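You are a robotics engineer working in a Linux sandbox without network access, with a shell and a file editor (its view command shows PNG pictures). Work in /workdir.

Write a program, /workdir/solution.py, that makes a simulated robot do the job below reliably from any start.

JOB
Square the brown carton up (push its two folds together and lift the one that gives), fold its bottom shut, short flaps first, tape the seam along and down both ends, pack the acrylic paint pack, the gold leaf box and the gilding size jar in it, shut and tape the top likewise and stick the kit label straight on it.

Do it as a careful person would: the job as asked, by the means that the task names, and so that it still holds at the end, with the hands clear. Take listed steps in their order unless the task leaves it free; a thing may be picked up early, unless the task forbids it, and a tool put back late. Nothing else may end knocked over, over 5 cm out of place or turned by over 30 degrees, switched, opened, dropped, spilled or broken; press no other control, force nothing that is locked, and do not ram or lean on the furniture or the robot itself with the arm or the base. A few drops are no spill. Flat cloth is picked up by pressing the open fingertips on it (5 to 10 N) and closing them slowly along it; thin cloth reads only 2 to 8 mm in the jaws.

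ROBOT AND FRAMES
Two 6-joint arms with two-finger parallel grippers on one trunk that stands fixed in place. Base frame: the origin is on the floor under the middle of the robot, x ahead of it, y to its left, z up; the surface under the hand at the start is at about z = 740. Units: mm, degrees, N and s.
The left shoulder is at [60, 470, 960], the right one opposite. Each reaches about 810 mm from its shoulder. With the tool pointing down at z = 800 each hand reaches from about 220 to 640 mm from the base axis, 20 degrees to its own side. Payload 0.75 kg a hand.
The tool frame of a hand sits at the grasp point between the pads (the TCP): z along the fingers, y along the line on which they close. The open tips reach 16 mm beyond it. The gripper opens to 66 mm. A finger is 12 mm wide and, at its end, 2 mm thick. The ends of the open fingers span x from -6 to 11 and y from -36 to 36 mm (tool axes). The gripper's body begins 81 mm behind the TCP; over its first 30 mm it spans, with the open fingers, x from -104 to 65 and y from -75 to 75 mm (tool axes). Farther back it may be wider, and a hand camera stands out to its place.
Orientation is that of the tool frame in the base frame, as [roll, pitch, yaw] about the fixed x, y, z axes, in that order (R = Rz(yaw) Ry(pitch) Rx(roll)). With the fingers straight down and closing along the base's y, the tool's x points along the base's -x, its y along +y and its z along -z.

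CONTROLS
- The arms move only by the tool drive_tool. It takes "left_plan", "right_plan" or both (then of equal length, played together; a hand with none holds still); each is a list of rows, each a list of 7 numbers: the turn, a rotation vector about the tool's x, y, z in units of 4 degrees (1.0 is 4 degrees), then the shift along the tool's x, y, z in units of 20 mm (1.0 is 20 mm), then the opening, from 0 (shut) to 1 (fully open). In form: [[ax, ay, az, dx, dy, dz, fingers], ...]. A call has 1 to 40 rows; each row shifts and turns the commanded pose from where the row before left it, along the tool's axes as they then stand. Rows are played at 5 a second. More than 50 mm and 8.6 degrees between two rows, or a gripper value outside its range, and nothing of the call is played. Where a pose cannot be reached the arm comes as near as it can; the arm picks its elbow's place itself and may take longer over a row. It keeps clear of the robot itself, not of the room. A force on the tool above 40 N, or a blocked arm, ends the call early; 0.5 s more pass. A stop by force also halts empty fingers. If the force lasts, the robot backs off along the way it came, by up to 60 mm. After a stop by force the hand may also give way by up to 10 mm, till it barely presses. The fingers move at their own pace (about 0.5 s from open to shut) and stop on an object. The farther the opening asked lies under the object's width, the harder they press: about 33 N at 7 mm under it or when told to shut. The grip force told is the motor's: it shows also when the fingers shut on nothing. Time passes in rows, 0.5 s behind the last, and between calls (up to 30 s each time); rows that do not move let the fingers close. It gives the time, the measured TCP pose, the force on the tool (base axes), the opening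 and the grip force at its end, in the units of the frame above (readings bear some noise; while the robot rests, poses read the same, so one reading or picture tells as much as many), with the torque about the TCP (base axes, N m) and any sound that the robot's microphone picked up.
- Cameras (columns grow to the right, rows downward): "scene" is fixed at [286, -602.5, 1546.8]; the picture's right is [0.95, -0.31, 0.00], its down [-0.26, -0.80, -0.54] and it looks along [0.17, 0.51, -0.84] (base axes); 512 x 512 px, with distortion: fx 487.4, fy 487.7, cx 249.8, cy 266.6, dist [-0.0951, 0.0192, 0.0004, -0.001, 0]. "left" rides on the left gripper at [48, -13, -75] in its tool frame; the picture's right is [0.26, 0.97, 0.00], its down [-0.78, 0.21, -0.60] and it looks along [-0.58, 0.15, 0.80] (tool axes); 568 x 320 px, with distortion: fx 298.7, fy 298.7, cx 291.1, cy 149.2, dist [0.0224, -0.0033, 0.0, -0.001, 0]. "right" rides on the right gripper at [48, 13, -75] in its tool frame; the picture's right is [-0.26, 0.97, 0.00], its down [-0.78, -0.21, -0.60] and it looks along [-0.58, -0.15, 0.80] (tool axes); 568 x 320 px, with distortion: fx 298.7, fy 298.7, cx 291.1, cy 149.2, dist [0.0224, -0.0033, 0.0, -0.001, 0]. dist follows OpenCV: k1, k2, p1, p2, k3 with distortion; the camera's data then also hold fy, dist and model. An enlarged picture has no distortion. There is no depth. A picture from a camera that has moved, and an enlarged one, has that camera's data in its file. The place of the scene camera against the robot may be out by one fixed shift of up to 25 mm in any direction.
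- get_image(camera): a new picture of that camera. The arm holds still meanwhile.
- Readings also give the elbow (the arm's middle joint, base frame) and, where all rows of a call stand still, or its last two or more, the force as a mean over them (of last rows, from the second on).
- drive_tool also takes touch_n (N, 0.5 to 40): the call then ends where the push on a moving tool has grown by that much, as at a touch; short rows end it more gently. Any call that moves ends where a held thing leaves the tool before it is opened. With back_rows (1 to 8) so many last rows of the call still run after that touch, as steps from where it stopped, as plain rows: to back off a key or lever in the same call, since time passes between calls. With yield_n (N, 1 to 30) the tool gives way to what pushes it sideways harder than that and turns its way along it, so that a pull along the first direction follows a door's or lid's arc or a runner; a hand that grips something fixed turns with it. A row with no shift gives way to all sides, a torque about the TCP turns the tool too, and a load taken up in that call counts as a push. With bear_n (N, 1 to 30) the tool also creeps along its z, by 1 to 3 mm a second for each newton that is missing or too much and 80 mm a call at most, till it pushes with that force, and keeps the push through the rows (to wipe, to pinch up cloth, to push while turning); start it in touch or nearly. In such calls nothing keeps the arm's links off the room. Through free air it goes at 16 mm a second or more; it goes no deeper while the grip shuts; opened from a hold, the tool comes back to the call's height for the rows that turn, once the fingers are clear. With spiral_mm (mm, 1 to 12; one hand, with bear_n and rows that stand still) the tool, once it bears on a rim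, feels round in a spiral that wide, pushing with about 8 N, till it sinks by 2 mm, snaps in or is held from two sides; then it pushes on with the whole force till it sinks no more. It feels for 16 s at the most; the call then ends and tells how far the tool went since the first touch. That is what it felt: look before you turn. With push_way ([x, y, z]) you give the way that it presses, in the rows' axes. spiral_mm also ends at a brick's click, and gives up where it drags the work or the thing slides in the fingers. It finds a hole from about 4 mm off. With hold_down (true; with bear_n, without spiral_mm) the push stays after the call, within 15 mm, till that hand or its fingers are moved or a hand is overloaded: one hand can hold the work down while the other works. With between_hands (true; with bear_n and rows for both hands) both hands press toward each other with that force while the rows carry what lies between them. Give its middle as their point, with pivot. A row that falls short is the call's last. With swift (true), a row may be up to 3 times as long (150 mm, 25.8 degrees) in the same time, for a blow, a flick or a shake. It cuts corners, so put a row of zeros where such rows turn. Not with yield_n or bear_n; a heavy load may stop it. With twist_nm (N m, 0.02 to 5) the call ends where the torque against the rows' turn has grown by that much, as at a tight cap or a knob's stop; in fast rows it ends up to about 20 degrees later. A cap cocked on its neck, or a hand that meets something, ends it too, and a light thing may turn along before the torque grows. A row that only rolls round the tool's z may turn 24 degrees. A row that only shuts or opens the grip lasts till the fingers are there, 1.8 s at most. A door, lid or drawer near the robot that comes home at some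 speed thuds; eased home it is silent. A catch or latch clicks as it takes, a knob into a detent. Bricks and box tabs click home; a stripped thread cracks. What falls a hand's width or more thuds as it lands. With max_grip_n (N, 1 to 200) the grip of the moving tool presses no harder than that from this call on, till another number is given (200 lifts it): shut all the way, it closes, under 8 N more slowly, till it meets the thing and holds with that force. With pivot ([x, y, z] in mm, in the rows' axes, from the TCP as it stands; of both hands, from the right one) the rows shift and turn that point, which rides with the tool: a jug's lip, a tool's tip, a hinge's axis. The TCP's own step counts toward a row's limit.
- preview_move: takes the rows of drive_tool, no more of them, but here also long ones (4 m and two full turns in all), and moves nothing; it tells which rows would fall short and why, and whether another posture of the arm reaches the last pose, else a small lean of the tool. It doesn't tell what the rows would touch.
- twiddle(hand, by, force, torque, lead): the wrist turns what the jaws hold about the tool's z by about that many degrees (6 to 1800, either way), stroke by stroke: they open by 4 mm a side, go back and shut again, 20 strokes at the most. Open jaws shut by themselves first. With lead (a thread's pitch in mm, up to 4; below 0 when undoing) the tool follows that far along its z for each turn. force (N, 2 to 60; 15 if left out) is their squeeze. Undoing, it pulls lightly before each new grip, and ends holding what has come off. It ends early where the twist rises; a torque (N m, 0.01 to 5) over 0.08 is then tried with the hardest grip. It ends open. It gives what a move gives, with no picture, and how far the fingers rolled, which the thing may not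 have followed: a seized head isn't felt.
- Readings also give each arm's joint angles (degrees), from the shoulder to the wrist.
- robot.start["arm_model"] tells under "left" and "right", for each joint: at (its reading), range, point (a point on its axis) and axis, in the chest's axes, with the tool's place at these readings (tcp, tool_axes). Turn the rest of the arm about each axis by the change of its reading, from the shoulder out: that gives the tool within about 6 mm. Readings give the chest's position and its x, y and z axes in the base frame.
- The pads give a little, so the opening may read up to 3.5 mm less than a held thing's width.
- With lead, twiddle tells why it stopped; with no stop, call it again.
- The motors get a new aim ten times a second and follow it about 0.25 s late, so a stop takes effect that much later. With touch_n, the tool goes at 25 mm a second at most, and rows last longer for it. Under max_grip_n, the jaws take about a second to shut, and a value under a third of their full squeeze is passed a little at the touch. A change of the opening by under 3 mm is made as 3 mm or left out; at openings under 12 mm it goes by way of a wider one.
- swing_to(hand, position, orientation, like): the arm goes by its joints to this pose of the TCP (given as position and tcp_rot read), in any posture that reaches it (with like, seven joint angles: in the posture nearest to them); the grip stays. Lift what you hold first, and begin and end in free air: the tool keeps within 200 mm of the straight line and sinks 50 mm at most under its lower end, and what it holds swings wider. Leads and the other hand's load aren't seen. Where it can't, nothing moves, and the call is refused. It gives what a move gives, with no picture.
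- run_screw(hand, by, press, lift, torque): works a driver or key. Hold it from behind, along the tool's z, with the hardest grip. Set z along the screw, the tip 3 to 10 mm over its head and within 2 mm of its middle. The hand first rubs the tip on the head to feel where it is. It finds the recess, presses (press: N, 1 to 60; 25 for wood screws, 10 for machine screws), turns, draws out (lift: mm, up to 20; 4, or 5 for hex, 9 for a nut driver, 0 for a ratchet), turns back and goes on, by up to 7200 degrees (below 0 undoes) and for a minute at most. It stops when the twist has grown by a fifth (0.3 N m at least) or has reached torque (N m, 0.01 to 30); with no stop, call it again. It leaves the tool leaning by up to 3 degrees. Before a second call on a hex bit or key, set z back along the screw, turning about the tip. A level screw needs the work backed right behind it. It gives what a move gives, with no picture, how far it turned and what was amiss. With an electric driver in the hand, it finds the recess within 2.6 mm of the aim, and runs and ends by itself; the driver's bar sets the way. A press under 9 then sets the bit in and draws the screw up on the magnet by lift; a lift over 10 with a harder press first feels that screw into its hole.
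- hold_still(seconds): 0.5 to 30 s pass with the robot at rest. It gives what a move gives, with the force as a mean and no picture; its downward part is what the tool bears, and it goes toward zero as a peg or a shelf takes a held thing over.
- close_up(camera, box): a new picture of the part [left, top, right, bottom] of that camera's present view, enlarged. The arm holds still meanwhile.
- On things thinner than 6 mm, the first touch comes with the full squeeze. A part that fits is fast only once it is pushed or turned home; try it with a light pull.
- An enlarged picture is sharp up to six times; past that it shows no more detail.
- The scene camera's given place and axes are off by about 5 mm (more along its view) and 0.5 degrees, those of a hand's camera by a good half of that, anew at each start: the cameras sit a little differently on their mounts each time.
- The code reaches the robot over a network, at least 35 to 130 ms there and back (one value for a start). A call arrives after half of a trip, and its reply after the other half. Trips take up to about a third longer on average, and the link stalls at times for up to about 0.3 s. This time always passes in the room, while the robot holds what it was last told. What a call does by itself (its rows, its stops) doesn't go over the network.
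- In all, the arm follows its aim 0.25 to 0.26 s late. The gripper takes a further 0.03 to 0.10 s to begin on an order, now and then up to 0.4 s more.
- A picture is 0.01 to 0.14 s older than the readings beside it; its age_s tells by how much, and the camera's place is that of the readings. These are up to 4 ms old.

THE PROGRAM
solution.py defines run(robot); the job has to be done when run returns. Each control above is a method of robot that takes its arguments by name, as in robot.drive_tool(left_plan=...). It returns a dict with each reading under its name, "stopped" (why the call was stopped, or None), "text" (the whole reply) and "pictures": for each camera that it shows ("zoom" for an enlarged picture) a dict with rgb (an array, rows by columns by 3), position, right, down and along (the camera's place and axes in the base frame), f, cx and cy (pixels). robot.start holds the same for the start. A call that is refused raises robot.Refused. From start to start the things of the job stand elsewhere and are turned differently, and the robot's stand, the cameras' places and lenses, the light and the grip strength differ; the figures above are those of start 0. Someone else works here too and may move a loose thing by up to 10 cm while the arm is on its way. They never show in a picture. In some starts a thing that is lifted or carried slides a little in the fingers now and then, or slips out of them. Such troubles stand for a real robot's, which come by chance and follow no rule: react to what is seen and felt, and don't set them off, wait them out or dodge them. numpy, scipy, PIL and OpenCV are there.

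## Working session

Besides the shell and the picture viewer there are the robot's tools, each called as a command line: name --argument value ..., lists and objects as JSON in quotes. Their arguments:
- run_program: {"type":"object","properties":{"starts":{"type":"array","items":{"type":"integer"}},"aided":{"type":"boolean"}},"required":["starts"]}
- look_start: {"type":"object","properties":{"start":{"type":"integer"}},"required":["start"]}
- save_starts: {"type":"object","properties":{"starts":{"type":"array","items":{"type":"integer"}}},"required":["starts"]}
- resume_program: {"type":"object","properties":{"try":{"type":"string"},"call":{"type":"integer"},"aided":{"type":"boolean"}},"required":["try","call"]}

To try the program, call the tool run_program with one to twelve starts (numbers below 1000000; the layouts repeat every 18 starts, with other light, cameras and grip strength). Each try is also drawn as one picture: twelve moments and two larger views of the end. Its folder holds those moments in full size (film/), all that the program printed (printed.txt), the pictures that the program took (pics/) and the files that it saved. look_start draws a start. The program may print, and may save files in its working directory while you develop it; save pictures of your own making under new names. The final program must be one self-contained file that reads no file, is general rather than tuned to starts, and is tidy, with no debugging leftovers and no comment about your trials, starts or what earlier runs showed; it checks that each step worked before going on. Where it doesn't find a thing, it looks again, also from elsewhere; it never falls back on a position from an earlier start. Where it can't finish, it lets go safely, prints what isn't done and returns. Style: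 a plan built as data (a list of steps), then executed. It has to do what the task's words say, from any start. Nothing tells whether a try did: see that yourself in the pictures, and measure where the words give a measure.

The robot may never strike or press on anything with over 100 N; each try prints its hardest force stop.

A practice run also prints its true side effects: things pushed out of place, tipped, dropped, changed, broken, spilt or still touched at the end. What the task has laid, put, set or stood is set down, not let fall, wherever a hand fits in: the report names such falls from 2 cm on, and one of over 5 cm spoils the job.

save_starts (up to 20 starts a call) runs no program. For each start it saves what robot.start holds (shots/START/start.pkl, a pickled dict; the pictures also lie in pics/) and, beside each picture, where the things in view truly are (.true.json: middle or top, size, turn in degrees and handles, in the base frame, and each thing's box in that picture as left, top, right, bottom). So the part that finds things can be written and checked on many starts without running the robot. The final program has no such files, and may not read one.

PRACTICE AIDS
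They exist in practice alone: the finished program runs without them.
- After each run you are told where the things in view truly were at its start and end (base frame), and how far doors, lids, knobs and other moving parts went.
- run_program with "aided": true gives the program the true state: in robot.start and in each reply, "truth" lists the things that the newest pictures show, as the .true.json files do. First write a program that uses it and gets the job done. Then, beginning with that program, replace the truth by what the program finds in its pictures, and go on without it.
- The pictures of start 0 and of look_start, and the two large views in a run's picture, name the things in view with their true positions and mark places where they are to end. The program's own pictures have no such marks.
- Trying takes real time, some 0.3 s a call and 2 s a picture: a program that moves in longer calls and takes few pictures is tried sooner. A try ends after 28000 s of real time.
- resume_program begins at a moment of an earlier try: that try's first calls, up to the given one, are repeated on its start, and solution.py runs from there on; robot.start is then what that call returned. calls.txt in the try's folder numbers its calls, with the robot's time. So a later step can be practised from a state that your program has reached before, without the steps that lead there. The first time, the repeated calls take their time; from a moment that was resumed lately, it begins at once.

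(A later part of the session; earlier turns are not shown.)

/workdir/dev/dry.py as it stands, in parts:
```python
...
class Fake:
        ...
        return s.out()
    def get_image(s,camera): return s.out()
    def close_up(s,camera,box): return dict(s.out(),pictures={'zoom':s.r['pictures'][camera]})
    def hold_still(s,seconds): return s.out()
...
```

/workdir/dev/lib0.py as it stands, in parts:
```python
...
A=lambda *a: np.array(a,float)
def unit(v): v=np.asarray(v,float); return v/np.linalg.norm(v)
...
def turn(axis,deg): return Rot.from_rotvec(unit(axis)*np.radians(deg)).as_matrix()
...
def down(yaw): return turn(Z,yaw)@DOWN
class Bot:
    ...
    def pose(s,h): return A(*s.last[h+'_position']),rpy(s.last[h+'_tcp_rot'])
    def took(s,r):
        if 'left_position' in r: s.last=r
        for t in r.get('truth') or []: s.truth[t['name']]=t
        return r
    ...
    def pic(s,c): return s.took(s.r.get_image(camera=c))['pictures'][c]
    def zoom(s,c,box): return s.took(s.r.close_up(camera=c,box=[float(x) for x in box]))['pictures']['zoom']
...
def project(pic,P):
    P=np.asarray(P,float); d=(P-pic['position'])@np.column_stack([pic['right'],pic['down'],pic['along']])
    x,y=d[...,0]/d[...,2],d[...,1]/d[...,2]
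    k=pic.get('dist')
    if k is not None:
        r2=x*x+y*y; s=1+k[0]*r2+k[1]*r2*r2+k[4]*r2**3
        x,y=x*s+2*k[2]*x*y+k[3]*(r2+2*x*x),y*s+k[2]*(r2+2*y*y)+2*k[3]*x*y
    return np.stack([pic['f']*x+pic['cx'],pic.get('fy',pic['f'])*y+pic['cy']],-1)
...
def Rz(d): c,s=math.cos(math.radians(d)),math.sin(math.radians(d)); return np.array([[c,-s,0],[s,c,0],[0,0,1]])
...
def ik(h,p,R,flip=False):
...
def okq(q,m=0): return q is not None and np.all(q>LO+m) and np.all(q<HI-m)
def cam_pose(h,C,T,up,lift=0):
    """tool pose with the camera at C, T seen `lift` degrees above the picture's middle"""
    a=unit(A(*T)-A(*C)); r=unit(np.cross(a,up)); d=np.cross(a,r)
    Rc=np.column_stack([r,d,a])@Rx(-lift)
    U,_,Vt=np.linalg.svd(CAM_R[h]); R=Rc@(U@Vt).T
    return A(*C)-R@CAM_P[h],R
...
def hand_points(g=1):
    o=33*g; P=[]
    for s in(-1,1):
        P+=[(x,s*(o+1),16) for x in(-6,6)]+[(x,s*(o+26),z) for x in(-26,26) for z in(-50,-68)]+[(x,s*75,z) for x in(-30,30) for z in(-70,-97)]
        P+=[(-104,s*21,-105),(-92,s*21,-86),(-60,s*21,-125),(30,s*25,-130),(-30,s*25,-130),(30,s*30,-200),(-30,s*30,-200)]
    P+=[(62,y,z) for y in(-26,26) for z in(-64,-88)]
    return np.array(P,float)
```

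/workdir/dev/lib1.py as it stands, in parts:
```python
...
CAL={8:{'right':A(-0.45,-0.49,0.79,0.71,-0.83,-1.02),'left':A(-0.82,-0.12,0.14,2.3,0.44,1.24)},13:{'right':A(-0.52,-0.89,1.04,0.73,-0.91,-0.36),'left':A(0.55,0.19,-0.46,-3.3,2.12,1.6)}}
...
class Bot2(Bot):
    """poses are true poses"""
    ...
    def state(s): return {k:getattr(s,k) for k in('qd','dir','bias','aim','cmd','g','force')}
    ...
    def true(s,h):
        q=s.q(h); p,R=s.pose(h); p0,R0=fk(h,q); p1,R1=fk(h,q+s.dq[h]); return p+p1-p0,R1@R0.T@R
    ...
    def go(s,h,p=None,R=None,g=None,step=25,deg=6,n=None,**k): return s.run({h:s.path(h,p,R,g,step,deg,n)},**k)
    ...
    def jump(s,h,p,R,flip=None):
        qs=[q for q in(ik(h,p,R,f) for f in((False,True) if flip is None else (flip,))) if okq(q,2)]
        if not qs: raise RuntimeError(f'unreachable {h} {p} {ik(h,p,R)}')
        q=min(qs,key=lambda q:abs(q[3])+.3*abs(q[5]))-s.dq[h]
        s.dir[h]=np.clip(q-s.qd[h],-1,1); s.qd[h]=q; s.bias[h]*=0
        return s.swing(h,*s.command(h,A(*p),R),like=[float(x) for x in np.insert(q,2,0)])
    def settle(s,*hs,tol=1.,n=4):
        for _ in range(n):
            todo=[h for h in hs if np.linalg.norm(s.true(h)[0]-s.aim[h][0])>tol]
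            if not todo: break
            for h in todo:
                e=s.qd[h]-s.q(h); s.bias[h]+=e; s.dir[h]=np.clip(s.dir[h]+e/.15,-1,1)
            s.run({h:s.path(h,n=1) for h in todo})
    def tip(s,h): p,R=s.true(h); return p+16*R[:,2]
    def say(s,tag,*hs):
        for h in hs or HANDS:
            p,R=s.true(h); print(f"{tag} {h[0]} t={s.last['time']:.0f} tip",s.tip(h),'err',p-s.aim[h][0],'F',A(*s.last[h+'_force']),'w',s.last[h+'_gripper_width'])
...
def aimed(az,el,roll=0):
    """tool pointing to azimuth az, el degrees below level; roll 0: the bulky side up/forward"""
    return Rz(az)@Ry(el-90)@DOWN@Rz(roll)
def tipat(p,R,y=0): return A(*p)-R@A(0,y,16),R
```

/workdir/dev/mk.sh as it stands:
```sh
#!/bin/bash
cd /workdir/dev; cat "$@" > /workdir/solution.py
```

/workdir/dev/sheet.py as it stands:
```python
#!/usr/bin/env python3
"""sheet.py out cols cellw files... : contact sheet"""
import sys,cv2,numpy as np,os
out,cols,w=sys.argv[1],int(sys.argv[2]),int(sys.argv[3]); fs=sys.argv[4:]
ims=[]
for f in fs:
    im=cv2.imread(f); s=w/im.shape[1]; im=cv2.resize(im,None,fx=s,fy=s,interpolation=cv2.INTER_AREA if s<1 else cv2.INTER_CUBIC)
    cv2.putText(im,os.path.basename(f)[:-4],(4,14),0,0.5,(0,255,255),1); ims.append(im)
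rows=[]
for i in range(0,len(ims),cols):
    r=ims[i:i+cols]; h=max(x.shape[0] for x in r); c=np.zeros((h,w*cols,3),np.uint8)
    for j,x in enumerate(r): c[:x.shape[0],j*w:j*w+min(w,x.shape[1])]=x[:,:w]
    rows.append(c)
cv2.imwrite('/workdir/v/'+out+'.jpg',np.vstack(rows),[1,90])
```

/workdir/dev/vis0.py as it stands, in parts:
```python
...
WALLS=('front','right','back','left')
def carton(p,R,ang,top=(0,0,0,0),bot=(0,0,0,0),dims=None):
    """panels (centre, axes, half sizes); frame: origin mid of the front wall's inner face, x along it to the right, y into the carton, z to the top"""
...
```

run_program --starts '[13]' --aided true

```text
start 13: the program ran to its end; ended at 110 s after 78 calls; force stops 1, the hardest at 40 N; side effects: none; picture: runs/017_start13/film.png
truly, at the start (base frame, mm): brown carton middle [410.0, -125.0, 742.0], turned -90.0 degrees; acrylic paint pack middle [320.0, 199.0, 754.0], turned 149.0 degrees; brown carton inside top [365.0, -125.0, 818.0], turned -90.0 degrees; gold leaf box middle [301.0, 39.0, 756.0], turned 50.0 degrees; gilding size jar middle [423.0, 211.0, 760.0], turned 166.0 degrees; kit label middle [505.0, 90.0, 815.0], turned -90.0 degrees; brown carton left bottom flap middle [325.0, -95.0, 748.0], turned to 0.0 degrees (shut 90.0, open 0.0); brown carton front bottom flap middle [321.0, -125.0, 742.0], turned to 0.0 degrees (shut 90.0, open 0.0); brown carton left wall middle [410.0, -95.0, 748.0], turned to 2.0 degrees (shut 90.0, open 0.0); brown carton back bottom flap middle [321.0, -275.0, 751.0], turned to 0.0 degrees (shut 90.0, open 0.0); brown carton back wall middle [410.0, -275.0, 751.0], turned to 178.0 degrees (shut 90.0, open 0.0); brown carton right bottom flap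 middle [325.0, -305.0, 744.0], turned to -0.0 degrees (shut 90.0, open 0.0); brown carton left top flap middle [495.0, -95.0, 748.0], turned to 0.0 degrees (shut 90.0, open 0.0); label feeder middle [531.0, 90.0, 777.0], turned -90.0 degrees; brown carton front top flap middle [499.0, -125.0, 742.0], turned to 0.0 degrees (shut 90.0, open 0.0); brown carton right wall middle [410.0, -305.0, 744.0], turned to 2.0 degrees (shut 90.0, open 0.0)
truly, at the end (base frame, mm): brown carton middle [409.0, -181.0, 742.0], turned -98.0 degrees; acrylic paint pack middle [320.0, 199.0, 754.0], turned 149.0 degrees; gilding size jar middle [423.0, 211.0, 760.0], turned 166.0 degrees; kit label middle [505.0, 90.0, 815.0], turned -90.0 degrees; brown carton back wall middle [406.0, -201.0, 894.0], turned to 98.0 degrees (shut 90.0, open 0.0); brown carton right wall middle [392.0, -297.0, 818.0], turned to 82.0 degrees (shut 90.0, open 0.0); brown carton back top flap middle [494.0, -214.0, 894.0], turned to 0.0 degrees (shut 90.0, open 0.0); brown carton right top flap middle [476.0, -309.0, 818.0], turned to 0.0 degrees (shut 90.0, open 0.0); brown carton back bottom flap middle [318.0, -188.0, 894.0], turned to 0.0 degrees (shut 90.0, open 0.0); brown carton right bottom flap middle [308.0, -284.0, 818.0], turned to -0.0 degrees (shut 90.0, open 0.0); label feeder middle [531.0, 90.0, 777.0], turned -90.0 degrees; brown carton left wall middle [423.0, -85.0, 818.0], turned to 82.0 degrees (shut 90.0, open 0.0); red tape gun middle [424.0, -516.0, 769.0], turned 10.0 degrees; brown carton front top flap middle [497.0, -194.0, 742.0], turned to 0.5 degrees (shut 90.0, open 0.0); brown carton front bottom flap middle [321.0, -168.0, 742.0], turned to 0.3 degrees (shut 90.0, open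 0.0); brown carton left top flap middle [507.0, -98.0, 818.0], turned to 0.0 degrees (shut 90.0, open 0.0)
truly, parts that move: brown carton left bottom flap turns from 90 (shut) to 0 (open) degrees: 0 at the start, 0 to 0.7 on the way, 0.7 at the end; brown carton front bottom flap turns from 90 (shut) to 0 (open) degrees: 0 at the start, 0 to 0.3 on the way, 0.3 at the end; brown carton left wall turns from 90 (shut) to 0 (open) degrees: 2 at the start, 2 to 135 on the way, 82 at the end; brown carton back bottom flap turns from 90 (shut) to 0 (open) degrees: 0 at the start, 0 to 0 on the way, 0 at the end; brown carton back wall turns from 90 (shut) to 0 (open) degrees: 178 at the start, 45 to 178 on the way, 98 at the end; brown carton right bottom flap turns from 90 (shut) to 0 (open) degrees: -0 at the start, -0 to -0 on the way, -0 at the end; brown carton left top flap turns from 90 (shut) to 0 (open) degrees: 0 at the start, 0 to 0 on the way, 0 at the end; brown carton front top flap turns from 90 (shut) to 0 (open) degrees: 0 at the start, 0 to 0.5 on the way, 0.5 at the end
-4.5 -5. ]
60 62.3 0 [-1.  -5.1 -3.1]
50 51.3 0 [ 2.1 -2.6  6.9]
40 41.0 0 [ 1.5 -3.7  5.6]
30 30.7 0 [ 1.7 -4.2  5.4]
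20 20.5 0 [ 2.3 -3.   4.7]
30 31.2 0 [-1.9 -3.4 -5.1]
40 41.4 0 [-0.5 -4.6 -4.1]
50 51.8 0 [-0.5 -3.3 -3.7]
60 62.2 0 [-0.3 -3.6 -5. ]
70 71.8 0 [ 0.  -4.1 -3.9]
80 82.2 0 [-2.1 -4.  -2.6]
88 91.0 0 [-5.6 -4.6  2.2]
press l t=60 tip [381.4 -17.8 742.8] err [3.3 1.3 0.7] F [ 1.4  0.8 10.1] w 0.0
press r t=60 tip [ 399.8 -234.3  895.6] err [-2.2  3.9  1.2] F [-5.  -2.5  7.4] w 0.0
 CARTON ([438.0, -129.0, 743.0], -91.0, 0) walls [91.3, 88.7, 91.3] bot [0.3, -0.0, 0.0, 0.6] top [0.2, 0.0, 0.0, 0.0]
 CARTON ([438.0, -129.0, 742.0], -90.0, 0) walls [90.9, 89.1, 90.9] bot [0.3, -0.0, 0.0, 0.6] top [0.2, 0.0, 0.0, 0.0]
100 102.1 [438.0, -129.0, 742.0] [-4.4 -4.5  5.3]
110 112.1 [438.0, -129.0, 742.0] [-4.6 -4.   5.5]
120 121.6 [438.0, -127.0, 742.0] [-5.9 -4.2  2.3]
110 98.1 [434.0, -94.0, 742.0] [ 7.6  4.3 -3. ]
100 80.5 [439.0, -74.0, 742.0] [ 7.   3.9 -3.2]
90 64.6 [439.0, -74.0, 742.0] [ 7.1  4.1 -2.3]
80 61.1 [439.0, -74.0, 742.0] [ 7.4  3.5 -2.2]
70 61.1 [439.0, -74.0, 742.0] [ 3.4  1.3 -1.6]
80 61.1 [439.0, -74.0, 742.0] [-2.6 -2.2 -2.1]
90 61.1 [439.0, -74.0, 742.0] [-6.9 -3.8  0. ]
100 61.1 [439.0, -74.0, 742.0] [-5.6 -3.7  0.5]
110 61.4 [440.0, -72.0, 742.0] [-5.5 -6.3  3. ]
120 70.9 [440.0, -73.0, 742.0] [-11.2 -10.9  22.1]
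130 83.5 [441.0, -73.0, 742.0] [-13.4  -9.7  32.5]
STOP stopped in row 3 (right hand): the force on the tool passed its limit at 40 N (the readings are from after the stop); the commanded pose is now the measured one
140 88.6 [441.0, -74.0, 742.0] [3.2 2.9 0.6]
150 135.0 [426.0, -163.0, 742.0] [-7.7 -3.5 21.1]
140 135.0 [411.0, -177.0, 742.0] [ 5.5  5.7 -1.1]
130 126.8 [409.0, -181.0, 742.0] [ 5.7  5.8 -3.1]
120 115.9 [409.0, -181.0, 742.0] [ 6.2  4.3 -2.6]
110 103.7 [409.0, -181.0, 742.0] [ 7.   4.3 -3. ]
100 83.7 [409.0, -181.0, 742.0] [ 6.9  5.  -1.8]
90 82.0 [409.0, -181.0, 742.0] [ 7.4  4.6 -1.7]
80 82.0 [409.0, -181.0, 742.0] [ 6.7  3.1 -1.7]
 CARTON ([409.0, -181.0, 742.0], -98.0, 0) walls [82.0, 98.0, 82.0] bot [0.3, -0.0, 0.0, 0.7] top [0.5, 0.0, 0.0, 0.0]
 CARTON ([409.0, -181.0, 742.0], -98.0, 0) walls [82.0, 98.0, 82.0] bot [0.3, -0.0, 0.0, 0.7] top [0.5, 0.0, 0.0, 0.0]
 CARTON ([409.0, -181.0, 742.0], -98.0, 0) walls [82.0, 98.0, 82.0] bot [0.3, -0.0, 0.0, 0.7] top [0.5, 0.0, 0.0, 0.0]
 CARTON ([409.0, -181.0, 742.0], -98.0, 0) walls [82.0, 98.0, 82.0] bot [0.3, -0.0, 0.0, 0.7] top [0.5, 0.0, 0.0, 0.0]
```

```bash
cd /workdir; sed -n 3,32p runs/017_start13/printed.txt
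```

```text
 CARTON ([411.0, -126.0, 742.0], -91.0, 0) walls [2.0, 178.0, 2.0] bot [0.0, -0.0, 0.0, 0.0] top [0.0, -0.0, '-', 0.0]
4 4.4 0 [ -4.  -24.9  -4.8]
6 7.0 0 [ -2.2 -25.8  -3.4]
11 11.7 0 [ -2.4 -16.1  -4.8]
20 12.7 3 [ -2.1 -10.2  -5.2]
15 11.6 1 [ 2.5 -5.8  3.8]
10 8.0 1 [ 0.8 -2.5  2.9]
5 4.2 0 [ 2.1 -3.   4.2]
10 4.2 2 [-2.7 -7.4 -6. ]
20 4.4 6 [ -1.4 -10.1  -4.7]
30 6.0 10 [ -0.9 -12.8  -3.6]
40 40.5 0 [ 0.8 -6.  -4.3]
30 30.4 0 [ 2.  -5.5  4.2]
20 20.1 0 [ 2.5 -4.6  4.6]
10 10.2 0 [ 2.4 -5.3  4.9]
20 20.6 0 [-0.4 -7.4 -0.6]
30 30.9 0 [-1.5 -5.3 -4.6]
40 41.2 0 [-1.2 -5.3 -5.2]
50 51.8 0 [ 0.  -4.5 -5. ]
60 62.3 0 [-1.  -5.1 -3.1]
50 51.3 0 [ 2.1 -2.6  6.9]
40 41.0 0 [ 1.5 -3.7  5.6]
30 30.7 0 [ 1.7 -4.2  5.4]
20 20.5 0 [ 2.3 -3.   4.7]
30 31.2 0 [-1.9 -3.4 -5.1]
40 41.4 0 [-0.5 -4.6 -4.1]
50 51.8 0 [-0.5 -3.3 -3.7]
60 62.2 0 [-0.3 -3.6 -5. ]
70 71.8 0 [ 0.  -4.1 -3.9]
80 82.2 0 [-2.1 -4.  -2.6]
```

```bash
cd /workdir; cat >> dev/lib1.py <<'E'
def kabsch(P,Q):
    a,b=P.mean(0),Q.mean(0); U,_,Vt=np.linalg.svd((Q-b).T@(P-a)); R=U@np.diag([1,1,np.linalg.det(U@Vt)])@Vt
    return b-R@a,R
def true_carton(things):
    T={t['name']:t for t in things}; g=lambda n:T.get('brown carton'+n)
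    an=[t['now'] if w!='back' else 180-t['now'] for w in WALLS[1:] if (t:=g(f' {w} wall'))]
    fl={e:[(g(f' {w} {e} flap') or {}).get('now',np.nan) for w in WALLS] for e in('top','bottom')}
    ang=an[0] if an else 90.
    C=carton(np.zeros(3),np.eye(3),ang,np.nan_to_num(fl['top']),np.nan_to_num(fl['bottom']))[0]; P,Q=[],[]
    for i,w in enumerate(WALLS):
        for j,n in enumerate((f' {w} wall' if i else '',f' {w} top flap',f' {w} bottom flap')):
            if g(n): P.append(C[3*i+j]); Q.append(g(n)['centre'])
    if len(P)<3: return None
    p,R=kabsch(np.array(P),np.array(Q,float))
    return dict(p=p,R=R,ang=ang,top=A(*fl['top']),bot=A(*fl['bottom']),mid=p+R@A(75*math.cos(math.radians(ang)),75*math.sin(math.radians(ang)),0),res=np.abs(np.array(P)@R.T+p-Q).max())
E
cat > dev/e5.py <<'E'
def run(robot):
    b=Bot2(robot,CAL[13])
    b.jump('left',A(150,850,1020),down(70))
    G=A(424,-516,769); Rg=Rz(10); R=down(10)
    hp=G+Rg@A(-60,-18,0)
    b.jump('right',hp+A(0,0,130),R); b.pic('right')
    def gun(tag):
        g=b.truth.get('red tape gun'); b.say(tag,'right'); print('   ',g and {k:g[k] for k in g if k not in('name','box')},b.last['right_grip_force'],b.last['right_wrist_torque'])
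    gun('above')
    b.go('right',hp+A(0,0,2),R,.7); b.settle('right'); b.pic('right'); gun('at')
    b.go('right',g=0,n=3); gun('shut'); b.pic('right')
    b.go('right',hp+A(0,0,20),step=5); gun('up20')
    b.go('right',hp+A(0,0,80),step=10); gun('up80'); b.pic('right'); b.pic('scene')
    b.go('right',hp+A(0,0,200),step=10); gun('up200'); b.took(robot.hold_still(seconds=5)); gun('5s'); b.pic('right'); b.pic('scene')
    pickle.dump(b.state(),open('state.pkl','wb'))
E
dev/mk.sh lib0.py vis0.py lib1.py e5.py; python dev/dry.py 13 2>&1| grep -E '!!|rror|calls'
```

```text
calls 19
```

run_program --starts '[13]' --aided true

```text
start 13: the program ran to its end; ended at 22 s after 15 calls; force stops 0; side effects: kit gun is still touched; picture: runs/018_start13/film.png
truly, at the start (base frame, mm): brown carton middle [410.0, -125.0, 742.0], turned -90.0 degrees; acrylic paint pack middle [320.0, 199.0, 754.0], turned 149.0 degrees; brown carton inside top [365.0, -125.0, 818.0], turned -90.0 degrees; gold leaf box middle [301.0, 39.0, 756.0], turned 50.0 degrees; gilding size jar middle [423.0, 211.0, 760.0], turned 166.0 degrees; kit label middle [505.0, 90.0, 815.0], turned -90.0 degrees; brown carton left bottom flap middle [325.0, -95.0, 748.0], turned to 0.0 degrees (shut 90.0, open 0.0); brown carton front bottom flap middle [321.0, -125.0, 742.0], turned to 0.0 degrees (shut 90.0, open 0.0); brown carton left wall middle [410.0, -95.0, 748.0], turned to 2.0 degrees (shut 90.0, open 0.0); brown carton back bottom flap middle [321.0, -275.0, 751.0], turned to 0.0 degrees (shut 90.0, open 0.0); brown carton back wall middle [410.0, -275.0, 751.0], turned to 178.0 degrees (shut 90.0, open 0.0); brown carton right bottom flap middle [325.0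, -305.0, 744.0], turned to -0.0 degrees (shut 90.0, open 0.0); brown carton left top flap middle [495.0, -95.0, 748.0], turned to 0.0 degrees (shut 90.0, open 0.0); label feeder middle [531.0, 90.0, 777.0], turned -90.0 degrees; brown carton front top flap middle [499.0, -125.0, 742.0], turned to 0.0 degrees (shut 90.0, open 0.0); brown carton right wall middle [410.0, -305.0, 744.0], turned to 2.0 degrees (shut 90.0, open 0.0)
truly, at the end (base frame, mm): brown carton middle [410.0, -125.0, 742.0], turned -90.0 degrees; acrylic paint pack middle [320.0, 199.0, 754.0], turned 149.0 degrees; gold leaf box middle [301.0, 39.0, 756.0], turned 50.0 degrees; gilding size jar middle [423.0, 211.0, 760.0], turned 166.0 degrees; kit label middle [505.0, 90.0, 815.0], turned -90.0 degrees; red tape gun middle [411.0, -519.0, 915.0], turned 10.0 degrees; brown carton right wall middle [410.0, -305.0, 744.0], turned to 2.0 degrees (shut 90.0, open 0.0); brown carton right bottom flap middle [325.0, -305.0, 744.0], turned to -0.0 degrees (shut 90.0, open 0.0); brown carton back wall middle [410.0, -275.0, 751.0], turned to 178.0 degrees (shut 90.0, open 0.0); brown carton back bottom flap middle [321.0, -275.0, 751.0], turned to 0.0 degrees (shut 90.0, open 0.0); brown carton right top flap middle [495.0, -305.0, 744.0], turned to -0.0 degrees (shut 90.0, open 0.0); brown carton back top flap middle [499.0, -275.0, 751.0], turned to 0.0 degrees (shut 90.0, open 0.0)
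truly, parts that move: brown carton left bottom flap turns from 90 (shut) to 0 (open) degrees: 0 at the start, 0 to 0 on the way, 0 at the end; brown carton front bottom flap turns from 90 (shut) to 0 (open) degrees: 0 at the start, 0 to 0 on the way, 0 at the end; brown carton left wall turns from 90 (shut) to 0 (open) degrees: 2 at the start, 2 to 2 on the way, 2 at the end; brown carton back bottom flap turns from 90 (shut) to 0 (open) degrees: 0 at the start, 0 to 0 on the way, 0 at the end; brown carton back wall turns from 90 (shut) to 0 (open) degrees: 178 at the start, 178 to 178 on the way, 178 at the end; brown carton right bottom flap turns from 90 (shut) to 0 (open) degrees: -0 at the start, -0 to -0 on the way, -0 at the end; brown carton left top flap turns from 90 (shut) to 0 (open) degrees: 0 at the start, 0 to 0 on the way, 0 at the end; brown carton front top flap turns from 90 (shut) to 0 (open) degrees: 0 at the start, 0 to 0 on the way, 0 at the end
above r t=5 tip [ 368.2 -543.8  884. ] err [0.1 0.4 1. ] F [ 7.  -0.8 -1.7] w 66.0
    {'centre': [424.0, -516.0, 769.0], 'size': [307.0, 125.0, 58.0], 'yaw': 10.0, 'tilt': 0, 'foot_top_z': [740.0, 798.0], 'handles': [[335.0, -549.0, 769.0]]} 0.0 [-0.01, 0.1, -0.06]
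at r t=8 tip [ 367.7 -544.2  755.2] err [-0.3  0.   0.2] F [0.8 0.1 3. ] w 46.0
    {'centre': [424.0, -516.0, 769.0], 'size': [307.0, 125.0, 58.0], 'yaw': 10.0, 'tilt': 0, 'foot_top_z': [740.0, 798.0], 'handles': [[335.0, -549.0, 769.0]]} 0.0 [-0.01, 0.13, -0.05]
shut r t=9 tip [ 367.5 -543.4  754.6] err [-0.5  0.7 -0.4] F [ 2.6 -0.2  4.8] w 21.8
    {'centre': [424.0, -515.0, 769.0], 'size': [307.0, 125.0, 58.0], 'yaw': 10.0, 'tilt': 0, 'foot_top_z': [740.0, 798.0], 'handles': [[335.0, -548.0, 769.0]]} 32.9 [0.05, 0.23, 0.14]
up20 r t=11 tip [ 364.2 -543.6  770.4] err [-3.6  0.6 -2.6] F [ 1.2  1.6 -9.2] w 21.8
    {'centre': [421.0, -515.0, 780.0], 'size': [307.0, 125.0, 58.0], 'yaw': 10.0, 'tilt': 4, 'foot_top_z': [739.0, 820.0], 'handles': [[333.0, -549.0, 787.0]]} 33.0 [-0.22, 0.19, -0.05]
up80 r t=13 tip [ 364.3 -543.3  830.3] err [-3.5  0.8 -2.7] F [ 0.9  0.6 -9.9] w 21.8
    {'centre': [421.0, -515.0, 821.0], 'size': [307.0, 125.0, 58.0], 'yaw': 10.0, 'tilt': 22, 'foot_top_z': [737.0, 904.0], 'handles': [[338.0, -548.0, 855.0]]} 32.7 [-0.21, 0.17, 0.03]
up200 r t=16 tip [ 365.3 -543.8  948.7] err [-2.5  0.3 -4.3] F [ 1.1  1.3 -9.3] w 21.6
    {'centre': [411.0, -518.0, 913.0], 'size': [307.0, 125.0, 58.0], 'yaw': 10.0, 'tilt': 48, 'foot_top_z': [780.0, 1046.0], 'handles': [[352.0, -546.0, 982.0]]} 33.3 [-0.18, 0.15, -0.01]
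5s r t=22 tip [ 366.  -544.4  950.5] err [-1.9 -0.2 -2.5] F [ 2.3  0.5 -8. ] w 21.6
    {'centre': [411.0, -519.0, 915.0], 'size': [307.0, 125.0, 58.0], 'yaw': 10.0, 'tilt': 48, 'foot_top_z': [782.0, 1048.0], 'handles': [[352.0, -547.0, 984.0]]} 33.0 [-0.16, 0.16, -0.05]
```

```bash
cd /workdir; ls runs/018_start13/pics/*.png; python dev/sheet.py a 2 700 runs/018_start13/pics/003_right.png runs/018_start13/pics/006_right.png runs/018_start13/pics/01[1245]*.png
```

```text
runs/018_start13/pics/000_left.png
runs/018_start13/pics/000_right.png
runs/018_start13/pics/000_scene.png
runs/018_start13/pics/004_right.png
runs/018_start13/pics/006_right.png
runs/018_start13/pics/008_right.png
runs/018_start13/pics/012_right.png
runs/018_start13/pics/013_scene.png
runs/018_start13/pics/017_right.png
runs/018_start13/pics/018_scene.png[ WARN:0@0.008] global loadsave.cpp:275 findDecoder imread_('runs/018_start13/pics/003_right.png'): can't open/read file: check file path/integrity
Traceback (most recent call last):
  File "/workdir/dev/sheet.py", line 7, in <module>
    im=cv2.imread(f); s=w/im.shape[1]; im=cv2.resize(im,None,fx=s,fy=s,interpolation=cv2.INTER_AREA if s<1 else cv2.INTER_CUBIC)
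                          ^^^^^^^^
AttributeError: 'NoneType' object has no attribute 'shape'
```

```bash
cd /workdir; python dev/sheet.py a 2 700 runs/018_start13/pics/{004_right,008_right,012_right,017_right,013_scene,018_scene}.png
```

```text
(no output)
```

View /workdir/v/a.jpg

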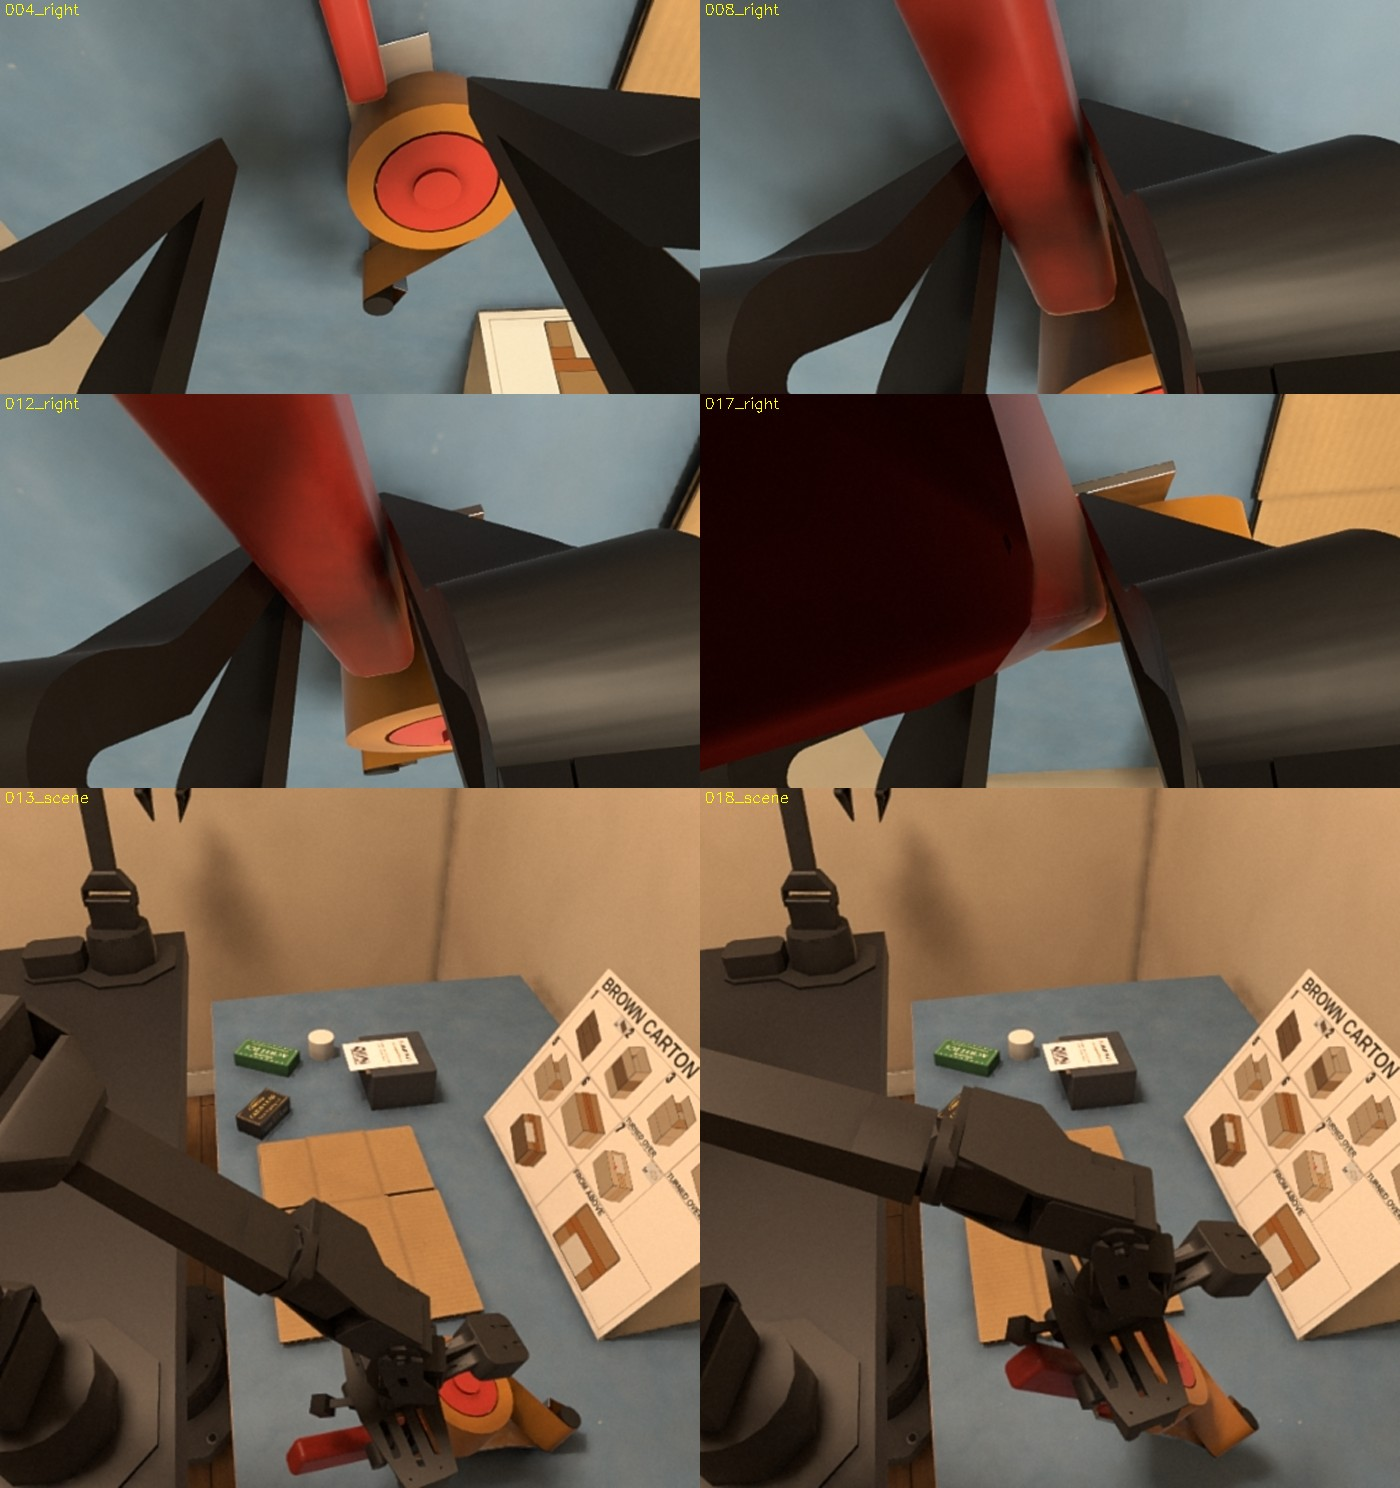

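```bash
cd /workdir; cat > dev/e5.py <<'E'
def run(robot):
    b=Bot2(robot,CAL[13])
    b.jump('left',A(150,850,1020),down(70))
    def gun(tag):
        g=b.truth.get('red tape gun'); print(tag,b.tip('right'),b.last['right_gripper_width'],g and [g[k] for k in('centre','yaw','tilt','foot_top_z')],b.last['right_grip_force'],b.last['right_force'])
    b.jump('right',A(360,-545,900),down(10)); b.pic('right')
    for u,el,z in((-47,90,743),(-45,75,744.5),(-36,55,746),(-65,90,743),(-60,55,746)):
        g=b.truth['red tape gun']; G=A(*g['centre']); yaw=g['yaw']; R=aimed(yaw,el)
        t=G+Rz(yaw)@A(u,-18,0); t[2]=z
        print('GRIP',u,el)
        b.go('right',*tipat(t-70*R[:,2],R),.62); b.settle('right')
        b.go('right',*tipat(t,R),.62); b.settle('right'); gun('at')
        b.go('right',g=0,n=3); gun('shut')
        b.go('right',*tipat(t+50*Z,R),step=10); gun('up50'); b.took(robot.hold_still(seconds=5)); gun('5s'); b.pic('right')
        b.go('right',*tipat(t+2*Z,R),step=10); gun('down'); b.go('right',g=.62,n=2)
        b.go('right',*tipat(t-100*R[:,2],R)); b.pic('right'); gun('off')
E
dev/mk.sh lib0.py vis0.py lib1.py e5.py; python dev/dry.py 13 2>&1| grep -E '!!|rror|calls'
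```

```text
    f=Fake(int(sys.argv[1])); run(f); print('calls',f.n)
KeyError: 'red tape gun'
```

run_program --starts '[13]' --aided true

```text
start 13: the program ran to its end; ended at 114 s after 83 calls; force stops 1, the hardest at 42 N; side effects: none; picture: runs/019_start13/film.png
truly, at the start (base frame, mm): brown carton middle [410.0, -125.0, 742.0], turned -90.0 degrees; acrylic paint pack middle [320.0, 199.0, 754.0], turned 149.0 degrees; brown carton inside top [365.0, -125.0, 818.0], turned -90.0 degrees; gold leaf box middle [301.0, 39.0, 756.0], turned 50.0 degrees; gilding size jar middle [423.0, 211.0, 760.0], turned 166.0 degrees; kit label middle [505.0, 90.0, 815.0], turned -90.0 degrees; brown carton left bottom flap middle [325.0, -95.0, 748.0], turned to 0.0 degrees (shut 90.0, open 0.0); brown carton front bottom flap middle [321.0, -125.0, 742.0], turned to 0.0 degrees (shut 90.0, open 0.0); brown carton left wall middle [410.0, -95.0, 748.0], turned to 2.0 degrees (shut 90.0, open 0.0); brown carton back bottom flap middle [321.0, -275.0, 751.0], turned to 0.0 degrees (shut 90.0, open 0.0); brown carton back wall middle [410.0, -275.0, 751.0], turned to 178.0 degrees (shut 90.0, open 0.0); brown carton right bottom flap middle [325.0, -305.0, 744.0], turned to -0.0 degrees (shut 90.0, open 0.0); brown carton left top flap middle [495.0, -95.0, 748.0], turned to 0.0 degrees (shut 90.0, open 0.0); label feeder middle [531.0, 90.0, 777.0], turned -90.0 degrees; brown carton front top flap middle [499.0, -125.0, 742.0], turned to 0.0 degrees (shut 90.0, open 0.0); brown carton right wall middle [410.0, -305.0, 744.0], turned to 2.0 degrees (shut 90.0, open 0.0)
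truly, at the end (base frame, mm): brown carton middle [410.0, -125.0, 742.0], turned -90.0 degrees; acrylic paint pack middle [320.0, 199.0, 754.0], turned 149.0 degrees; brown carton inside top [365.0, -125.0, 818.0], turned -90.0 degrees; gold leaf box middle [301.0, 39.0, 756.0], turned 50.0 degrees; gilding size jar middle [423.0, 211.0, 760.0], turned 166.0 degrees; kit label middle [505.0, 90.0, 815.0], turned -90.0 degrees; red tape gun middle [434.0, -505.0, 769.0], turned 11.0 degrees; brown carton right bottom flap middle [325.0, -305.0, 744.0], turned to -0.0 degrees (shut 90.0, open 0.0); brown carton right wall middle [410.0, -305.0, 744.0], turned to 2.0 degrees (shut 90.0, open 0.0); brown carton back bottom flap middle [321.0, -275.0, 751.0], turned to 0.0 degrees (shut 90.0, open 0.0); brown carton back wall middle [410.0, -275.0, 751.0], turned to 178.0 degrees (shut 90.0, open 0.0); brown carton right top flap middle [495.0, -305.0, 744.0], turned to -0.0 degrees (shut 90.0, open 0.0); brown carton back top flap middle [499.0, -275.0, 751.0], turned to 0.0 degrees (shut 90.0, open 0.0); brown carton front bottom flap middle [321.0, -125.0, 742.0], turned to 0.0 degrees (shut 90.0, open 0.0)
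truly, parts that move: brown carton left bottom flap turns from 90 (shut) to 0 (open) degrees: 0 at the start, 0 to 0 on the way, 0 at the end; brown carton front bottom flap turns from 90 (shut) to 0 (open) degrees: 0 at the start, 0 to 0 on the way, 0 at the end; brown carton left wall turns from 90 (shut) to 0 (open) degrees: 2 at the start, 2 to 2 on the way, 2 at the end; brown carton back bottom flap turns from 90 (shut) to 0 (open) degrees: 0 at the start, 0 to 0 on the way, 0 at the end; brown carton back wall turns from 90 (shut) to 0 (open) degrees: 178 at the start, 178 to 178 on the way, 178 at the end; brown carton right bottom flap turns from 90 (shut) to 0 (open) degrees: -0 at the start, -0 to -0 on the way, -0 at the end; brown carton left top flap turns from 90 (shut) to 0 (open) degrees: 0 at the start, 0 to 0 on the way, 0 at the end; brown carton front top flap turns from 90 (shut) to 0 (open) degrees: 0 at the start, 0 to 0 on the way, 0 at the end
]
up50 [ 382.1 -538.5  792.3] 21.6 [[428.0, -514.0, 805.0], 7.0, 15, [734.0, 875.0]] 33.1 [-0.7, 0.0, -8.8]
5s [ 382.8 -538.7  793.8] 21.6 [[429.0, -514.0, 805.0], 7.0, 16, [734.0, 877.0]] 33.0 [0.1, -0.5, -7.6]
down [ 381.7 -539.4  745.9] 21.6 [[425.0, -515.0, 770.0], 7.0, 3, [738.0, 802.0]] 32.2 [-0.8, -0.4, 7.4]
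off [ 358.9 -540.9  841.6] 40.7 [[426.0, -515.0, 769.0], 7.0, 0, [740.0, 798.0]] 0.0 [-0.3, 0.3, -5.3]
GRIP -36 55
STOP stopped in row 1 (right hand): the force on the tool passed its limit at 42 N (the readings are from after the stop); the commanded pose is now the measured one
at [ 390.4 -536.3  746.7] 40.0 [[426.0, -515.0, 769.0], 7.0, 0, [740.0, 798.0]] 0.0 [-4.3, 0.2, 9.4]
shut [ 398.4 -538.4  747.1] 21.8 [[433.0, -515.0, 769.0], 8.0, 0, [739.0, 799.0]] 33.5 [-6.3, 1.1, 7.3]
up50 [ 396.3 -537.8  793.5] 21.8 [[432.0, -515.0, 815.0], 8.0, 1, [784.0, 846.0]] 33.4 [-0.9, -2.3, -9.2]
5s [ 398.  -537.9  794.6] 21.8 [[433.0, -515.0, 816.0], 8.0, 1, [786.0, 847.0]] 33.6 [-0.1, -1.5, -9.5]
down [ 398.9 -538.9  747.4] 21.8 [[434.0, -515.0, 769.0], 8.0, 0, [740.0, 799.0]] 33.5 [-4.8, 0.4, 3.8]
off [ 345.3 -545.8  832.1] 40.7 [[435.0, -515.0, 769.0], 9.0, 0, [740.0, 798.0]] 0.1 [4.9, -2.7, -3.6]
GRIP -65 90
at [ 374.4 -543.   743.5] 40.7 [[435.0, -515.0, 769.0], 9.0, 0, [740.0, 798.0]] 0.1 [1.6, 0.8, -4.9]
shut [ 374.9 -543.1  743.8] 19.8 [[435.0, -515.0, 770.0], 9.0, 1, [739.0, 801.0]] 32.6 [4.9, -0.8, -0.8]
up50 [ 372.7 -542.4  791.2] 19.8 [[435.0, -514.0, 802.0], 9.0, 15, [732.0, 872.0]] 33.3 [0.0, 0.3, -8.6]
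5s [ 374.  -542.6  792.7] 19.8 [[436.0, -514.0, 803.0], 9.0, 15, [732.0, 874.0]] 32.8 [-0.6, 0.3, -7.4]
down [ 374.3 -543.   745.9] 19.6 [[434.0, -514.0, 771.0], 9.0, 5, [736.0, 806.0]] 33.0 [-0.2, -0.3, 4.4]
off [ 375.1 -543.6  843.4] 40.7 [[434.0, -516.0, 769.0], 9.0, 0, [740.0, 798.0]] 0.1 [-0.8, -0.5, -4.0]
GRIP -60 55
at [ 377.8 -545.8  746.6] 41.4 [[434.0, -516.0, 769.0], 9.0, 0, [740.0, 798.0]] 2.9 [-6.0, -7.2, 14.7]
shut [ 378.6 -545.6  746.8] 21.6 [[435.0, -517.0, 769.0], 11.0, 0, [740.0, 799.0]] 33.0 [-6.1, -7.1, 10.7]
up50 [ 374.6 -533.5  791.6] 21.6 [[434.0, -504.0, 800.0], 11.0, 13, [737.0, 862.0]] 33.0 [1.2, -2.1, -7.9]
5s [ 374.4 -533.3  792.3] 21.6 [[433.0, -503.0, 800.0], 12.0, 13, [737.0, 863.0]] 32.8 [2.0, -2.0, -6.5]
down [ 377.2 -534.2  746.8] 21.8 [[434.0, -505.0, 769.0], 11.0, 0, [740.0, 799.0]] 32.8 [-9.7, 1.2, 14.1]
off [ 322.1 -542.8  827.2] 40.7 [[434.0, -505.0, 769.0], 11.0, 0, [740.0, 798.0]] 0.0 [5.4, -1.7, -3.1]
```

```bash
cd /workdir; cat $(ls -d runs/* | tail -1)/printed.txt
```

```text
GRIP -47 90
at [ 379.  -542.5  742.6] 40.9 [[424.0, -516.0, 769.0], 10.0, 0, [740.0, 798.0]] 0.2 [-6.2, 0.3, 3.2]
shut [ 378.7 -542.5  741.9] 19.8 [[424.0, -516.0, 769.0], 10.0, 0, [740.0, 798.0]] 33.1 [-5.2, 1.0, 2.1]
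up50 [ 378.4 -541.9  790.7] 19.8 [[427.0, -516.0, 805.0], 9.0, 15, [734.0, 876.0]] 33.2 [0.9, -0.2, -10.7]
5s [ 379.4 -542.2  792.3] 19.8 [[429.0, -516.0, 806.0], 9.0, 16, [733.0, 879.0]] 33.1 [0.8, 0.7, -7.5]
down [ 379.6 -541.3  744.5] 19.6 [[426.0, -515.0, 771.0], 9.0, 4, [737.0, 805.0]] 33.8 [-1.1, 0.8, 4.5]
off [ 381.3 -542.3  843.3] 41.4 [[426.0, -516.0, 769.0], 8.0, 0, [740.0, 798.0]] 0.1 [-0.3, 0.8, -4.7]
GRIP -45 75
at [ 384.1 -536.6  744. ] 41.4 [[427.0, -516.0, 769.0], 8.0, 0, [740.0, 798.0]] 0.1 [6.5, -0.2, -5.4]
shut [ 382.9 -536.9  743.8] 21.6 [[426.0, -513.0, 769.0], 7.0, 0, [740.0, 798.0]] 32.8 [3.4, 0.4, 0.1]
up50 [ 382.1 -538.5  792.3] 21.6 [[428.0, -514.0, 805.0], 7.0, 15, [734.0, 875.0]] 33.1 [-0.7, 0.0, -8.8]
5s [ 382.8 -538.7  793.8] 21.6 [[429.0, -514.0, 805.0], 7.0, 16, [734.0, 877.0]] 33.0 [0.1, -0.5, -7.6]
down [ 381.7 -539.4  745.9] 21.6 [[425.0, -515.0, 770.0], 7.0, 3, [738.0, 802.0]] 32.2 [-0.8, -0.4, 7.4]
off [ 358.9 -540.9  841.6] 40.7 [[426.0, -515.0, 769.0], 7.0, 0, [740.0, 798.0]] 0.0 [-0.3, 0.3, -5.3]
GRIP -36 55
STOP stopped in row 1 (right hand): the force on the tool passed its limit at 42 N (the readings are from after the stop); the commanded pose is now the measured one
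at [ 390.4 -536.3  746.7] 40.0 [[426.0, -515.0, 769.0], 7.0, 0, [740.0, 798.0]] 0.0 [-4.3, 0.2, 9.4]
shut [ 398.4 -538.4  747.1] 21.8 [[433.0, -515.0, 769.0], 8.0, 0, [739.0, 799.0]] 33.5 [-6.3, 1.1, 7.3]
up50 [ 396.3 -537.8  793.5] 21.8 [[432.0, -515.0, 815.0], 8.0, 1, [784.0, 846.0]] 33.4 [-0.9, -2.3, -9.2]
5s [ 398.  -537.9  794.6] 21.8 [[433.0, -515.0, 816.0], 8.0, 1, [786.0, 847.0]] 33.6 [-0.1, -1.5, -9.5]
down [ 398.9 -538.9  747.4] 21.8 [[434.0, -515.0, 769.0], 8.0, 0, [740.0, 799.0]] 33.5 [-4.8, 0.4, 3.8]
off [ 345.3 -545.8  832.1] 40.7 [[435.0, -515.0, 769.0], 9.0, 0, [740.0, 798.0]] 0.1 [4.9, -2.7, -3.6]
GRIP -65 90
at [ 374.4 -543.   743.5] 40.7 [[435.0, -515.0, 769.0], 9.0, 0, [740.0, 798.0]] 0.1 [1.6, 0.8, -4.9]
shut [ 374.9 -543.1  743.8] 19.8 [[435.0, -515.0, 770.0], 9.0, 1, [739.0, 801.0]] 32.6 [4.9, -0.8, -0.8]
up50 [ 372.7 -542.4  791.2] 19.8 [[435.0, -514.0, 802.0], 9.0, 15, [732.0, 872.0]] 33.3 [0.0, 0.3, -8.6]
5s [ 374.  -542.6  792.7] 19.8 [[436.0, -514.0, 803.0], 9.0, 15, [732.0, 874.0]] 32.8 [-0.6, 0.3, -7.4]
down [ 374.3 -543.   745.9] 19.6 [[434.0, -514.0, 771.0], 9.0, 5, [736.0, 806.0]] 33.0 [-0.2, -0.3, 4.4]
off [ 375.1 -543.6  843.4] 40.7 [[434.0, -516.0, 769.0], 9.0, 0, [740.0, 798.0]] 0.1 [-0.8, -0.5, -4.0]
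GRIP -60 55
at [ 377.8 -545.8  746.6] 41.4 [[434.0, -516.0, 769.0], 9.0, 0, [740.0, 798.0]] 2.9 [-6.0, -7.2, 14.7]
shut [ 378.6 -545.6  746.8] 21.6 [[435.0, -517.0, 769.0], 11.0, 0, [740.0, 799.0]] 33.0 [-6.1, -7.1, 10.7]
up50 [ 374.6 -533.5  791.6] 21.6 [[434.0, -504.0, 800.0], 11.0, 13, [737.0, 862.0]] 33.0 [1.2, -2.1, -7.9]
5s [ 374.4 -533.3  792.3] 21.6 [[433.0, -503.0, 800.0], 12.0, 13, [737.0, 863.0]] 32.8 [2.0, -2.0, -6.5]
down [ 377.2 -534.2  746.8] 21.8 [[434.0, -505.0, 769.0], 11.0, 0, [740.0, 799.0]] 32.8 [-9.7, 1.2, 14.1]
off [ 322.1 -542.8  827.2] 40.7 [[434.0, -505.0, 769.0], 11.0, 0, [740.0, 798.0]] 0.0 [5.4, -1.7, -3.1]
```

```bash
cd /workdir; cat > dev/e6.py <<'E'
def run(robot):
    b=Bot2(robot,CAL[13])
    b.jump('left',A(150,850,1020),down(70))
    G=A(424,-516,769); Rg=Rz(10); W_=lambda u,v,z: A(G[0],G[1],0)+Rg@A(u,v,z)
    out=[]
    for C,T in(((-55,-170,800),(-45,-18,762)),((-70,150,810),(-45,-18,762)),((130,-200,800),(120,-40,765)),((135,110,810),(125,-30,765)),((115,-35,930),(116,-35,765)),((-50,0,930),(-49,0,765)),((30,0,1050),(31,0,765)),((215,-60,860),(125,-30,765))):
        C,T=W_(*C),W_(*T); best=None
        for roll in range(0,360,15):
          for lift in(0,12,20):
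            a=unit(T-C); up=turn(a,roll)@(Z if abs(a[2])<.9 else X)
            p,R=cam_pose('right',C,T,up,lift)
            P=hand_points(1)@R.T+p; low=P[:,2].min()
            g=(P-G)@Rg; near=(np.abs(g[:,0])<165)&(np.abs(g[:,1])<75)&(P[:,2]<810)
            for f in(False,True):
                q=ik('right',p,R,f)
                if okq(q,5) and low>752 and not near.any():
                    c=abs(q[3])+abs(q[5])*.3-lift*3
                    if best is None or c<best[0]: best=(c,p,R,f)
        if not best: print('none',C); continue
        _,p,R,f=best
        try:
            b.jump('right',p+A(0,0,100),R,f); b.go('right',p,R,1)
        except Exception as e: print(e); continue
        pic=b.pic('right'); tp,tR=b.true('right'); rp,rR=b.pose('right'); Q=tR@rR.T
        fix=lambda pic: dict(pic,position=tp+Q@(pic['position']-rp),right=Q@pic['right'],down=Q@pic['down'],along=Q@pic['along'])
        out.append(fix(pic)); u,v=project(out[-1],T); u=np.clip(u,115,450); v=np.clip(v,65,255)
        out.append(fix(b.zoom('right',[u-113,v-64,u+113,v+64])))
        b.go('right',p+A(0,0,100),R)
    pickle.dump(out,open('views.pkl','wb'))
E
dev/mk.sh lib0.py vis0.py lib1.py e6.py; sed -i "s/def get_image(s,camera): return s.out()/def get_image(s,camera): return s.out()/" dev/dry.py; python dev/dry.py 13 2>&1| tail
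```

```text
none [ 399.4 -693.   800. ]
none [ 329.  -380.4  810. ]
none [ 586.8 -690.4  800. ]
none [ 537.8 -384.2  810. ]
none [ 646.2 -537.8  860. ]
calls 16
```

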